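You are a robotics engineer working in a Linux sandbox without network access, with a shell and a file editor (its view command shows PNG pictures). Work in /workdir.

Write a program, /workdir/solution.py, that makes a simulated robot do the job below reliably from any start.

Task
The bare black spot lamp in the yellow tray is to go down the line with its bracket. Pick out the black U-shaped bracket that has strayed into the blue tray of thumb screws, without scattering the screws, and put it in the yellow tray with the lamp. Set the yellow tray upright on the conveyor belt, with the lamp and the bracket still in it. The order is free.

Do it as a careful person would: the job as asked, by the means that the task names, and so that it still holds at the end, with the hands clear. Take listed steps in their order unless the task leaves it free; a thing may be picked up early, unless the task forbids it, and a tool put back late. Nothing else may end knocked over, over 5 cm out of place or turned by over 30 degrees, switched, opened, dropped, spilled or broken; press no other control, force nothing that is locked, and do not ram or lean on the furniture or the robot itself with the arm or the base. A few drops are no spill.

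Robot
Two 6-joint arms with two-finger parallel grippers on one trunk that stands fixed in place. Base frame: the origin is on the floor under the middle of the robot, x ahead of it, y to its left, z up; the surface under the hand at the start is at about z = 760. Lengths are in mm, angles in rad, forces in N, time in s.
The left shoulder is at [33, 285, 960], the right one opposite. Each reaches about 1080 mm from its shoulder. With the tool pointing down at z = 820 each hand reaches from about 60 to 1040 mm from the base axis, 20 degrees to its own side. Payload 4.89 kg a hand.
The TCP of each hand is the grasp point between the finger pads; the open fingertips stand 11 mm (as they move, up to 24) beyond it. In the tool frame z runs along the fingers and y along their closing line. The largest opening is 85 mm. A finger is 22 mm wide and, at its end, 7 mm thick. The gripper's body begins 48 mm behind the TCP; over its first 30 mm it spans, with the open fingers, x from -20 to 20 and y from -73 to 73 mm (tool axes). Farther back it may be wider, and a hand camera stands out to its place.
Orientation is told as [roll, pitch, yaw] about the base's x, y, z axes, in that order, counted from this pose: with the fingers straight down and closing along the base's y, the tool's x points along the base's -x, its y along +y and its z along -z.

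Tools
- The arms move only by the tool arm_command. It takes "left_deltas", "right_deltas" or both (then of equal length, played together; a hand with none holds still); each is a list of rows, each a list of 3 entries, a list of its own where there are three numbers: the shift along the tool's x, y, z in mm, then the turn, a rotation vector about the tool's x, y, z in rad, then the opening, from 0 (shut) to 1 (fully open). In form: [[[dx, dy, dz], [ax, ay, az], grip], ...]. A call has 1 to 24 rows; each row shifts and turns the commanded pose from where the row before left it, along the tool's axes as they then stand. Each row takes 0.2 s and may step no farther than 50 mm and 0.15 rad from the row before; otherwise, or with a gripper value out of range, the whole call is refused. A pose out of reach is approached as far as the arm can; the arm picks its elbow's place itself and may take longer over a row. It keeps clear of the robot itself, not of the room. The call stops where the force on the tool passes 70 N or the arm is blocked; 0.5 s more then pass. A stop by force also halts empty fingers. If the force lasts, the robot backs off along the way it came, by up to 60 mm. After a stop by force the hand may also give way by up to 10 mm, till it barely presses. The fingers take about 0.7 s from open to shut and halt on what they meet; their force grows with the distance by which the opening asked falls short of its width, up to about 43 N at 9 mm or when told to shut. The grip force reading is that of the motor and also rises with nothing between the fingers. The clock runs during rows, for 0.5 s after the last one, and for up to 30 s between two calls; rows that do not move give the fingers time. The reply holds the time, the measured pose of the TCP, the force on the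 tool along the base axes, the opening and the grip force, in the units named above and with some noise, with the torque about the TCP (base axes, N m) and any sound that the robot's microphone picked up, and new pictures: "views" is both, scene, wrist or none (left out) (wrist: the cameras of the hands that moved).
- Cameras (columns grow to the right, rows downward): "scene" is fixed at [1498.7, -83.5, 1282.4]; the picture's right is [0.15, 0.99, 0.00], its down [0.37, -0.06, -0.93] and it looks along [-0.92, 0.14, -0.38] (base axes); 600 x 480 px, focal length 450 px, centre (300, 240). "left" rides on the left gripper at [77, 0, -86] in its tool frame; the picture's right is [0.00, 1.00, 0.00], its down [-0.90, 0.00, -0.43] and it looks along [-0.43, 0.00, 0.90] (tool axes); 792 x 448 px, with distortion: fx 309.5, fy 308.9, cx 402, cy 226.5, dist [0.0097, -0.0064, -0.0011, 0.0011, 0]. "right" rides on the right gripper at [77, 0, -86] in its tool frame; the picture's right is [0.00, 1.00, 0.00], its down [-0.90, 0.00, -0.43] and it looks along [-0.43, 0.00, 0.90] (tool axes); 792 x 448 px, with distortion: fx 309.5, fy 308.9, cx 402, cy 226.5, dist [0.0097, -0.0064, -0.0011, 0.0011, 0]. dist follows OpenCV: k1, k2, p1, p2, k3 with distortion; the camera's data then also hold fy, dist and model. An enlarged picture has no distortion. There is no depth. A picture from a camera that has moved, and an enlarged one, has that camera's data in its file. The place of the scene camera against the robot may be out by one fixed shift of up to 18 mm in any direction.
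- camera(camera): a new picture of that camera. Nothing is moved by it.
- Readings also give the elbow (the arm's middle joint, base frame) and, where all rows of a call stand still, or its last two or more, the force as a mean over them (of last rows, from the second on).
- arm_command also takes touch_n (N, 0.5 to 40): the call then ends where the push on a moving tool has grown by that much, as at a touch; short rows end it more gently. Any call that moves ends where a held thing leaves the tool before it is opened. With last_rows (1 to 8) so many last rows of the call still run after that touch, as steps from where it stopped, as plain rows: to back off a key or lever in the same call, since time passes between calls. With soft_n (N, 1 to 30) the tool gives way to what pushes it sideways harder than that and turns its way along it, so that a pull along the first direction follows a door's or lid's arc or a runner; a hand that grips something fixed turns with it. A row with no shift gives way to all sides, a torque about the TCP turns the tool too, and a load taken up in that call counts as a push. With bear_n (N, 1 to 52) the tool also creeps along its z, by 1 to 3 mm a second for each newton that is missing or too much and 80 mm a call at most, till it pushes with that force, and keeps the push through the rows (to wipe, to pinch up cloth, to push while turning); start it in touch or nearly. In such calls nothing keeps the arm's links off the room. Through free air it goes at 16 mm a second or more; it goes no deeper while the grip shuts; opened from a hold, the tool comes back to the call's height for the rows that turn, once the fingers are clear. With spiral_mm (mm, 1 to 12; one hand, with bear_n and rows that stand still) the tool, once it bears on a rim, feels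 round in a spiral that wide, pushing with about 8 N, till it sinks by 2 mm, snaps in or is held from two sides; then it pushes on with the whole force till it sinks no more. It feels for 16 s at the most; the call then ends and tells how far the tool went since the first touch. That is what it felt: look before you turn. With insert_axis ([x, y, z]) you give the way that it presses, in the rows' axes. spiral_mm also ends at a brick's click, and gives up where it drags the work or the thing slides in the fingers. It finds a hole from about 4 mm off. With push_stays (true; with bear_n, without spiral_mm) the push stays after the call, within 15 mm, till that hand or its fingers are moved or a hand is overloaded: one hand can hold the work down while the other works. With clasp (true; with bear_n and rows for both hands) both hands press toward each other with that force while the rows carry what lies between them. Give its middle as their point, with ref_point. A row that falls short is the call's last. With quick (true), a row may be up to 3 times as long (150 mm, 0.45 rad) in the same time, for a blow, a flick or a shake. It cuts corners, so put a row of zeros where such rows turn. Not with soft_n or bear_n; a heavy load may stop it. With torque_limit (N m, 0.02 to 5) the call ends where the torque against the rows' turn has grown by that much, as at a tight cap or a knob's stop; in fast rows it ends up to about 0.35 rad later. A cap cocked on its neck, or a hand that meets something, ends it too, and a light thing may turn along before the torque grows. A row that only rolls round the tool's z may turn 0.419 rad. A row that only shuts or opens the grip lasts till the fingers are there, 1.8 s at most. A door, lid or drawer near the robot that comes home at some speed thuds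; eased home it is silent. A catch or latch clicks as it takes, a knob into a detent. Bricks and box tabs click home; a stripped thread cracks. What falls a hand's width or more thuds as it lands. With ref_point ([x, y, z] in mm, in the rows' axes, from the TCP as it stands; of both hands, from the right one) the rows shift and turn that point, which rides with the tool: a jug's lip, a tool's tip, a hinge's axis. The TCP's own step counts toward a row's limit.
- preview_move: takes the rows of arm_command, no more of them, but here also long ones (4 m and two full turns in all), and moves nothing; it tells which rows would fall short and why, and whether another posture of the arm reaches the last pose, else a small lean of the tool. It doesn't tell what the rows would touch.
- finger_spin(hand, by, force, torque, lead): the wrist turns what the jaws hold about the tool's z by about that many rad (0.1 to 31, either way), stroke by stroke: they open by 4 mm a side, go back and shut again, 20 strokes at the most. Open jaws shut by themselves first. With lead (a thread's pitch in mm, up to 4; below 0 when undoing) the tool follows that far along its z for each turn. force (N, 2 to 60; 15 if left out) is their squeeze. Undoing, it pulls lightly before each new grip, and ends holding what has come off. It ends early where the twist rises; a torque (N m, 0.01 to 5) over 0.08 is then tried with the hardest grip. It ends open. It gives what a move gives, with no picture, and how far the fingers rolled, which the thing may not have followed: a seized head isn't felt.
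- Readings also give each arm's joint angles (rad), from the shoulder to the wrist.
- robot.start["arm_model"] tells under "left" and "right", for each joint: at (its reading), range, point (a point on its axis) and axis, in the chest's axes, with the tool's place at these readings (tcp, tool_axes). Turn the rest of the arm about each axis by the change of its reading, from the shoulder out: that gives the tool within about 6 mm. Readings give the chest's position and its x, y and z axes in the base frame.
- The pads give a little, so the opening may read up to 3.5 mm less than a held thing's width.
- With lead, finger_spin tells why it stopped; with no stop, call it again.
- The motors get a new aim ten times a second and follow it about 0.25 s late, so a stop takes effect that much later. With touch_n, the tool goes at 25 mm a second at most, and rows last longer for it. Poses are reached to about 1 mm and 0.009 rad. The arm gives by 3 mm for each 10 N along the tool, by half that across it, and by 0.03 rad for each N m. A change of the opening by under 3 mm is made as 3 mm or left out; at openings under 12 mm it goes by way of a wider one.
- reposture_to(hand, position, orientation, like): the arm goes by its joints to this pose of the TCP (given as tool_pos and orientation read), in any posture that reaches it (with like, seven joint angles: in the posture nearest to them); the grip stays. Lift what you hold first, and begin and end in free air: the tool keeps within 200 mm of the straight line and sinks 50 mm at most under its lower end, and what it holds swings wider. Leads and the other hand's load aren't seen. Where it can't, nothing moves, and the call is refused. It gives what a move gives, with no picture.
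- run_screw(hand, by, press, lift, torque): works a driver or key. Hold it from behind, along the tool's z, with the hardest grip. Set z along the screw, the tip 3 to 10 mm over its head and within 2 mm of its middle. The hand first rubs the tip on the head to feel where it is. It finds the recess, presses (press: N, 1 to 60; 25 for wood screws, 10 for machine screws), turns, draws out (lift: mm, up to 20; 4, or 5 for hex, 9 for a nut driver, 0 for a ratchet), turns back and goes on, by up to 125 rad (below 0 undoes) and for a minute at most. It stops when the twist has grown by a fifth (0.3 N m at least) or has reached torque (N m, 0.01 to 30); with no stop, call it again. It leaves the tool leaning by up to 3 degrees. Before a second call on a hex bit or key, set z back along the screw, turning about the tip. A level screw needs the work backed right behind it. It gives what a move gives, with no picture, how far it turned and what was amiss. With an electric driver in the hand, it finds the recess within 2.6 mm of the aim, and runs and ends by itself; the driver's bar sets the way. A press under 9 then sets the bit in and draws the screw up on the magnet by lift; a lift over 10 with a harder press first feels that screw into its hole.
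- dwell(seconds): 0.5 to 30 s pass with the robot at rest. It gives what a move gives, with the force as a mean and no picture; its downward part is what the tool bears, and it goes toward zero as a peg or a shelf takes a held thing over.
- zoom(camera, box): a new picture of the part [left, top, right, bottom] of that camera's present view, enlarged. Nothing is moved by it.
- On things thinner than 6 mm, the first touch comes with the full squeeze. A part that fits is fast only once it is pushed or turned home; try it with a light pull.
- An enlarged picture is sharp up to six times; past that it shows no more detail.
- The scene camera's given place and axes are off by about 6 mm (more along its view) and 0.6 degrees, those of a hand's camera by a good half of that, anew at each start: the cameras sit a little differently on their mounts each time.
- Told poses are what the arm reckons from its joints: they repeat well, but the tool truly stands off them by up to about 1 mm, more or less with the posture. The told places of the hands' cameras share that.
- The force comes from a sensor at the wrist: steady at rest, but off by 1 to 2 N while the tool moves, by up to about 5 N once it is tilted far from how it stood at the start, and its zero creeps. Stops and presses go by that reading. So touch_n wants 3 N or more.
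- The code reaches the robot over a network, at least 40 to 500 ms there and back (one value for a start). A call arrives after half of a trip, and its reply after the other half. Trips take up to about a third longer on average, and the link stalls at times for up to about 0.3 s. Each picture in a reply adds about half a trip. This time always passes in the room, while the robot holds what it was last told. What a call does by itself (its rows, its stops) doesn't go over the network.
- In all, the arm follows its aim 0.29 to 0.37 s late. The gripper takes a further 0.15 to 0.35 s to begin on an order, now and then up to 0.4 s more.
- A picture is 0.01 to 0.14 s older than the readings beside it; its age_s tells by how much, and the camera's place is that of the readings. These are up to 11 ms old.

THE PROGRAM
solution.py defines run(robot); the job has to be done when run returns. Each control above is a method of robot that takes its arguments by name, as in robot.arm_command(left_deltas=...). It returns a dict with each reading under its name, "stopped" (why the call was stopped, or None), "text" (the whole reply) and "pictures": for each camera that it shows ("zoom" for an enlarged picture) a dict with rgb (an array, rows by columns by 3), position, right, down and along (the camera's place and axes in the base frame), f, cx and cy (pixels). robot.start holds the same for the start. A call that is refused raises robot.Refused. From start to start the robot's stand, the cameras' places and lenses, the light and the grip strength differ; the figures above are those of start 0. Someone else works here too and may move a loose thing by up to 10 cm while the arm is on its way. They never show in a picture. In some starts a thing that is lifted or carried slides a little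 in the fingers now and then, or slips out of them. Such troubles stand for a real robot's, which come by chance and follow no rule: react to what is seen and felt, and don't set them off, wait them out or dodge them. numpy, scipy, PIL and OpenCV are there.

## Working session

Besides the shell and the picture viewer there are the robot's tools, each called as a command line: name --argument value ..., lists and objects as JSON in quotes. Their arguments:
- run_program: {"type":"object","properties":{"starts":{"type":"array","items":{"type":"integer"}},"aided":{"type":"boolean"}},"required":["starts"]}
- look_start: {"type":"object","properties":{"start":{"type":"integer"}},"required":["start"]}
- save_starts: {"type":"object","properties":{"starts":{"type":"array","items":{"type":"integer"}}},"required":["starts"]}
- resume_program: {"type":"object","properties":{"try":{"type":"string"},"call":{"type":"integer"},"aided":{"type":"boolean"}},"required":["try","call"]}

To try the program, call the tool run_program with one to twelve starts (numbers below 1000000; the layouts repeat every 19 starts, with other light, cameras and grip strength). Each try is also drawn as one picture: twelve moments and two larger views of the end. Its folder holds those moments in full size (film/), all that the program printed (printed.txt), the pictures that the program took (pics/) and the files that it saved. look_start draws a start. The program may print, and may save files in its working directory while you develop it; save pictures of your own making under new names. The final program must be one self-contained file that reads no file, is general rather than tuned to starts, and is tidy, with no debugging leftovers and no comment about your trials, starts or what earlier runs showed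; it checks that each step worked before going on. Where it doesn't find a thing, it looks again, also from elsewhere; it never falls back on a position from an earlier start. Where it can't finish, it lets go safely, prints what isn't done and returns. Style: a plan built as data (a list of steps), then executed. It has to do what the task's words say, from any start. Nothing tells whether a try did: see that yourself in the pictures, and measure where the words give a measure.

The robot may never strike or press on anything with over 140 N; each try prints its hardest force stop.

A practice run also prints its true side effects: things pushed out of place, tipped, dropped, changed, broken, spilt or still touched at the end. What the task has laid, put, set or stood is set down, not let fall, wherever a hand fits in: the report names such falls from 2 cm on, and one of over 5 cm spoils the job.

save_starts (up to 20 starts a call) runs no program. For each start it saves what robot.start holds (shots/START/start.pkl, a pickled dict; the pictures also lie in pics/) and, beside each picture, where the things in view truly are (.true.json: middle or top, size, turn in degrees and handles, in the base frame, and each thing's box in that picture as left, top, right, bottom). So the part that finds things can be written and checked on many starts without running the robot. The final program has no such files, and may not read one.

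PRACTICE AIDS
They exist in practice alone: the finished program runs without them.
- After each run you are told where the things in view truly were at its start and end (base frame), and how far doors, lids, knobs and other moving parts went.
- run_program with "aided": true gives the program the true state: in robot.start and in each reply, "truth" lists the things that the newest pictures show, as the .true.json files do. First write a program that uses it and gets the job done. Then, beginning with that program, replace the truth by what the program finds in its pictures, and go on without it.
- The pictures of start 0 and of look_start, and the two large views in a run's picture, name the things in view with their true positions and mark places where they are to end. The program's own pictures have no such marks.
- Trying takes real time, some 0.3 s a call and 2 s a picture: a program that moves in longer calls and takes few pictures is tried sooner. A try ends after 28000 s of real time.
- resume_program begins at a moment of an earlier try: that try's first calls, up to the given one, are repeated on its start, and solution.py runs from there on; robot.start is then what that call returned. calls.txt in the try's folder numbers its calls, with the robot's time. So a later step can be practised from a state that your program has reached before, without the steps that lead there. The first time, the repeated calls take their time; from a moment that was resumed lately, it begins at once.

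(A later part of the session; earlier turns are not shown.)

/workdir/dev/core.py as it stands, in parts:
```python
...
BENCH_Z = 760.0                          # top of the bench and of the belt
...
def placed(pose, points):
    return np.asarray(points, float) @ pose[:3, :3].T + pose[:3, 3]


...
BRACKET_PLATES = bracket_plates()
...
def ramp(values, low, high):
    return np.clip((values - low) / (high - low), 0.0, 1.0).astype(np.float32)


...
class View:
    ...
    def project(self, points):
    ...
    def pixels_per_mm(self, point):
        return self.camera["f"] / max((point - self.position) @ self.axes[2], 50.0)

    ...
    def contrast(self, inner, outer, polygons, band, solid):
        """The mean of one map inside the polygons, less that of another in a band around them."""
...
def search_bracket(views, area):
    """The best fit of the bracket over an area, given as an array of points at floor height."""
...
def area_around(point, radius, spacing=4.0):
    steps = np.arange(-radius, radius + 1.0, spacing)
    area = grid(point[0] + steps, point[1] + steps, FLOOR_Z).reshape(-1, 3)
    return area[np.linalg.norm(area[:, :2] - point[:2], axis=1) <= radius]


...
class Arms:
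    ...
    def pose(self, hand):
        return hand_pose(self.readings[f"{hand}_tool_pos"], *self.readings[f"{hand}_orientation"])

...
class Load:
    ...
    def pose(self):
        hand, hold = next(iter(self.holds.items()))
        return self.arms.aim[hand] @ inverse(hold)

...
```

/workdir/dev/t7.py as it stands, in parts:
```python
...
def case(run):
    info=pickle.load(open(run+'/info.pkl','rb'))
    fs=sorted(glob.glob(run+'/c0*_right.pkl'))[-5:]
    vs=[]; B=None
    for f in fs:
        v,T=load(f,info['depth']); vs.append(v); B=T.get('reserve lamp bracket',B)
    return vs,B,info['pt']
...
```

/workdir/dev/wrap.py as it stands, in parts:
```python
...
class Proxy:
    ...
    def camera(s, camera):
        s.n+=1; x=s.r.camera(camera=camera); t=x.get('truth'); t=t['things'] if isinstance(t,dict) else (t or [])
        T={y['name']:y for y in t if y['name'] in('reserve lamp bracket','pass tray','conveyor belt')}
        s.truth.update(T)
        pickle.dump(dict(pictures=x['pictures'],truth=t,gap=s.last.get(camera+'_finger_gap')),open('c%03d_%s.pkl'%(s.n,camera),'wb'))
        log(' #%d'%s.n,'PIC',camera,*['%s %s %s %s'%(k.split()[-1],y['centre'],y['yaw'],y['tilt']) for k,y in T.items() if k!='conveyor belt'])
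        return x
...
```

View /workdir/pics/a.jpg

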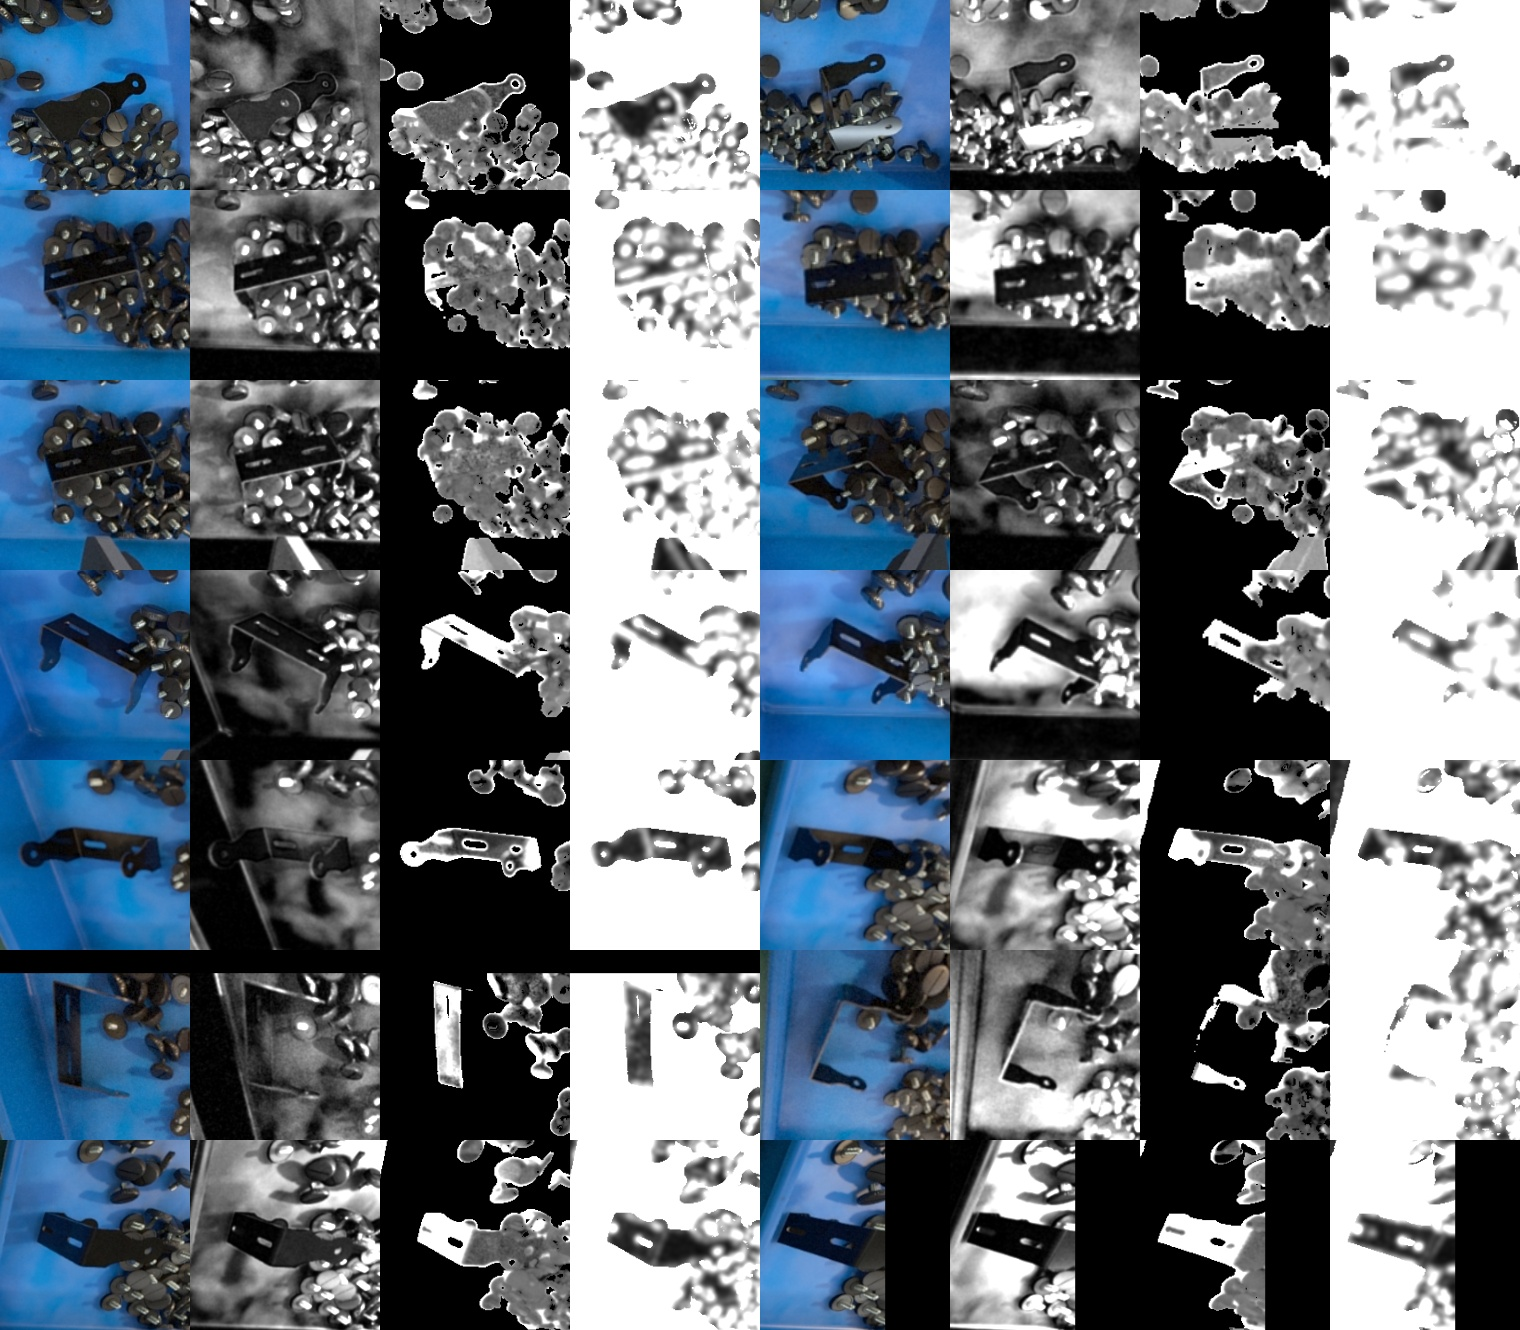

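```bash
cd /workdir && nproc && cat > dev/t9.py <<'EOF'
import sys; sys.path.insert(0,'dev')
from t7 import *
import core, time
from multiprocessing import Pool
cv2.setNumThreads(1)
def prep(v,var):
    red=cv2.GaussianBlur(v.camera['rgb'][...,0].astype(np.float32),(0,0),1.0)
    blue=cv2.blur(v.blue,(61,61))
    m=(v.black>0.5)&(v.clear>0)&(blue>0.25)
    lvl=np.median(red[m]) if m.sum()>500 else 30.
    v.lvl=lvl
    screws=ramp(red/lvl,0.55,0.95)*ramp(blue,0.02,0.1)
    if var[0]=='A': v.inner,v.outer=v.slender,v.black
    if var[0]=='B': v.inner=v.outer=v.black
    if var[0]=='C': v.inner=v.outer=v.black*(1-screws)
    if var[0]=='D': v.inner=v.outer=v.black*(1-0.6*screws)
    if var[0]=='E': v.inner=v.black*(1-0.6*screws); v.outer=v.black*(1-screws)
    v.slender=v.inner
def make_score(var):
    def bracket_score(views, pose, band=4.0):
        plates = [placed(pose, plate) for plate in BRACKET_PLATES]
        sunk = max(0.0, BENCH_Z - 6.0 - min(plate[:, 2].min() for plate in plates))
        sc=[];w=[]
        for view in views:
            polys=[view.project(p) for p in plates]; k=view.pixels_per_mm(pose[:3,3])
            sc.append(view.contrast(view.inner,view.outer,polys,band*k,0.3))
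            ray=pose[:3,3]-view.position; ray=abs(pose[:3,:3].T@ray)/np.linalg.norm(ray)
            w.append(1. if var[1]=='0' else (ray[0]**2+ray[2]**2+0.02)**float(var[1]))
        return np.average(sc,weights=w)-0.02*sunk
    return bracket_score
def job(a):
    run,var,sel=a
    vs,B,pt=case(run); c=np.array(B['centre']); vs=[vs[i] for i in sel]
    for v in vs: prep(v,var)
    core.bracket_score=make_score(var)
    area=area_around(pt,130.)
    f=search_bracket(vs,area); e=np.linalg.norm(placed(f.pose,(0,0,28))-c)
    g=search_bracket(vs,area[np.linalg.norm(area[:,:2]-c[:2],axis=1)>80])
    return '%.2f%s/%.2f'%(f.score,'*' if e>12 else ' ',g.score)
if __name__=='__main__':
    runs=sorted(glob.glob('runs/011_start*'))[2:]
    print('        ',*['%-10s'%r[-2:] for r in runs])
    with Pool() as P:
        for var in sys.argv[2:]:
            sel=[int(x) for x in sys.argv[1]]
            print(var,sys.argv[1],*P.map(job,[(r,var,sel) for r in runs]),flush=True)
EOF
OMP_NUM_THREADS=1 OPENBLAS_NUM_THREADS=1 timeout 570 python3 dev/t9.py 01234 B1 C1 D1 E1
```

```text
2
         38         39         40         41         42         43         44         45         46         47        
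B1 01234 0.62 /0.28 0.56 /0.32 0.34*/0.34 0.59 /0.27 0.49 /0.35 0.57 /0.29 0.67 /0.29 0.56 /0.38 0.46 /0.29 0.66 /0.30
C1 01234 0.34 /0.23 0.35 /0.28 0.26*/0.27 0.49 /0.36 0.41 /0.41 0.34 /0.33 0.41 /0.24 0.41 /0.18 0.42 /0.29 0.66 /0.30
D1 01234 0.45 /0.19 0.44 /0.19 0.19*/0.19 0.53 /0.26 0.47 /0.24 0.43 /0.29 0.51 /0.21 0.47 /0.21 0.41 /0.29 0.66 /0.30
E1 01234 0.46 /0.42 0.49 /0.37 0.34 /0.36 0.56 /0.45 0.45 /0.40 0.46 /0.35 0.53 /0.37 0.52 /0.32 0.47 /0.30 0.66 /0.30
```

```bash
cd /workdir && for s in 24 26; do echo == $s; awk '/SETBACK/{f=1} f' runs/010_start$s/log.txt | grep -E "search_bracket|fit_bracket|SETBACK|stopped|STEP (pick|put)" | grep -v " l " | sed -E 's/stopped in row ([0-9]+).*/stop \1/' | cut -c1-135 | head -32; grep PIC runs/010_start$s/log.txt | cut -d' ' -f5-10 | uniq; done
```

```text
== 24
SETBACK the bracket slipped out of the fingers
   FIT search_bracket 0.57 [577.2, -77.9, 815.3] [-2.51, 0.89, -1.3]
STEP pick the bracket up
   FIT fit_bracket 0.55 [576.7, -89.9, 815.3] [-2.51, 0.89, -1.06]
SETBACK the bracket is no longer where it was seen
   FIT search_bracket 0.50 [581.4, -43.4, 798.5] [0.55, 1.35, -1.13]
   FIT search_bracket 0.67 [591.0, -75.5, 764.0] [0.0, 0.0, 1.55]
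   FIT search_bracket 0.66 [579.5, -73.2, 801.8] [-0.12, -0.08, 1.57]
STEP pick the bracket up
   FIT fit_bracket 0.61 [583.0, -76.7, 801.8] [-0.12, -0.08, 1.58]
   FIT fit_bracket 0.47 [585.0, -77.7, 801.8] [-0.12, -0.08, 1.58]
STEP put the bracket in the yellow tray
SETBACK the bracket could not be lowered onto the yellow tray's floor
 #79 r 12 T t 184.7 [579.3, -43.9, 865.2] [0.086, 0.0, 0.012] F [-0.1, -0.1, 1.1] gap 1.2 36.2 stop 3
   FIT search_bracket 0.64 [636.0, -117.7, 778.5] [1.57, 0.0, -0.09]
STEP pick the bracket up
   FIT fit_bracket 0.63 [636.0, -117.2, 778.5] [1.57, 0.0, -0.09]
 #92 r 17 T t 206.2 [635.6, -118.6, 830.8] [0.0, 0.002, -0.087] F [0.0, 0.2, 0.1] gap 34.0 0.0 stop 9
SETBACK the fingers met something above the bracket
   FIT search_bracket 0.66 [638.7, -117.2, 770.9] [1.53, -0.02, -0.1]
STEP pick the bracket up
   FIT fit_bracket 0.60 [635.7, -113.7, 770.9] [1.53, -0.02, -0.1]
   FIT fit_bracket 0.65 [635.7, -111.7, 770.9] [1.53, -0.02, -0.09]
STEP put the bracket in the yellow tray
 #112 r 12 T t 246.8 [568.1, -290.6, 796.5] [-0.002, 0.0, 1.569] F [1.1, 0.3, 1.9] gap 1.2 36.3 stop 11
   FIT search_bracket 0.34 [611.9, -259.2, 778.5] [1.57, -0.0, 0.1]
   FIT search_bracket 0.42 [611.4, -259.7, 778.5] [1.57, -0.0, 0.1]
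 #133 r 12 T t 297.2 [851.4, -117.5, 809.5] [0.15, -0.15, -0.023] F [0.5, 1.2, -0.6] gap 8.4 42.6 stop 8
   FIT search_bracket 0.38 [939.6, 20.4, 764.0] [0.0, 0.0, 1.77]
   FIT search_bracket 0.49 [884.2, 47.6, 778.5] [1.57, 0.0, 0.1]
bracket [510.0, 230.0, 792.0] -90.0 0
bracket [572.0, -77.0, 848.0] -90.0 0
bracket [615.0, -322.0, 915.0] -90.0 0
bracket [614.0, -322.0, 913.0] -90.0 1
bracket [615.0, -322.0, 913.0] -90.0 1
bracket [615.0, -322.0, 914.0] -90.0 1
bracket [631.0, -143.0, 774.0] 175.0 90
bracket [605.0, -282.0, 888.0] 180.0 91
bracket [611.0, -285.0, 779.0] -175.0 90
bracket [884.0, 23.0, 779.0] -176.0 90
== 26
SETBACK the bracket slipped out of the fingers
   FIT search_bracket 0.61 [580.8, -196.7, 764.0] [0.0, 0.0, 1.57]
STEP pick the bracket up
   FIT fit_bracket 0.63 [580.3, -194.7, 764.0] [0.0, 0.0, 1.57]
 #33 r 17 T t 70.1 [580.8, -231.8, 832.8] [0.0, -0.003, 0.004] F [-1.5, -0.4, 1.3] gap 33.2 0.1 stop 14
SETBACK the fingers met something above the bracket
   FIT search_bracket 0.64 [581.3, -195.2, 764.0] [0.0, 0.0, 1.57]
STEP pick the bracket up
   FIT fit_bracket 0.79 [580.3, -194.2, 764.0] [0.0, 0.0, 1.6]
 #45 r 17 T t 91.9 [579.3, -156.9, 843.6] [0.0, 0.002, 0.021] F [0.0, 0.5, 1.7] gap 33.6 0.3 stop 11
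SETBACK the fingers met something above the bracket
   FIT search_bracket 0.66 [581.3, -195.2, 764.0] [0.0, 0.0, 1.6]
STEP pick the bracket up
   FIT fit_bracket 0.61 [589.3, -187.7, 764.0] [0.0, 0.0, 1.6]
   FIT fit_bracket 0.64 [589.3, -193.2, 764.0] [0.0, 0.0, 1.57]
STEP put the bracket in the yellow tray
 #65 r 12 T t 134.5 [619.5, -343.7, 794.1] [0.002, 0.0, 0.005] F [0.5, 0.2, 2.1] gap 28.8 32.6 stop 7
   FIT search_bracket 0.74 [586.3, -348.4, 764.0] [0.0, 0.0, -0.06]
 #84 r 12 T t 184.2 [847.5, -118.2, 808.3] [0.15, -0.146, -0.026] F [-0.4, -0.5, 1.3] gap 8.4 33.3 stop 7
   FIT search_bracket 0.71 [859.9, 8.1, 764.0] [0.0, 0.0, -0.05]
bracket [510.0, 180.0, 792.0] -90.0 0
bracket [583.0, -188.0, 788.0] -89.0 0
bracket [584.0, -340.0, 892.0] 176.0 3
bracket [587.0, -340.0, 794.0] 175.0 2
bracket [861.0, 16.0, 794.0] 177.0 2
```

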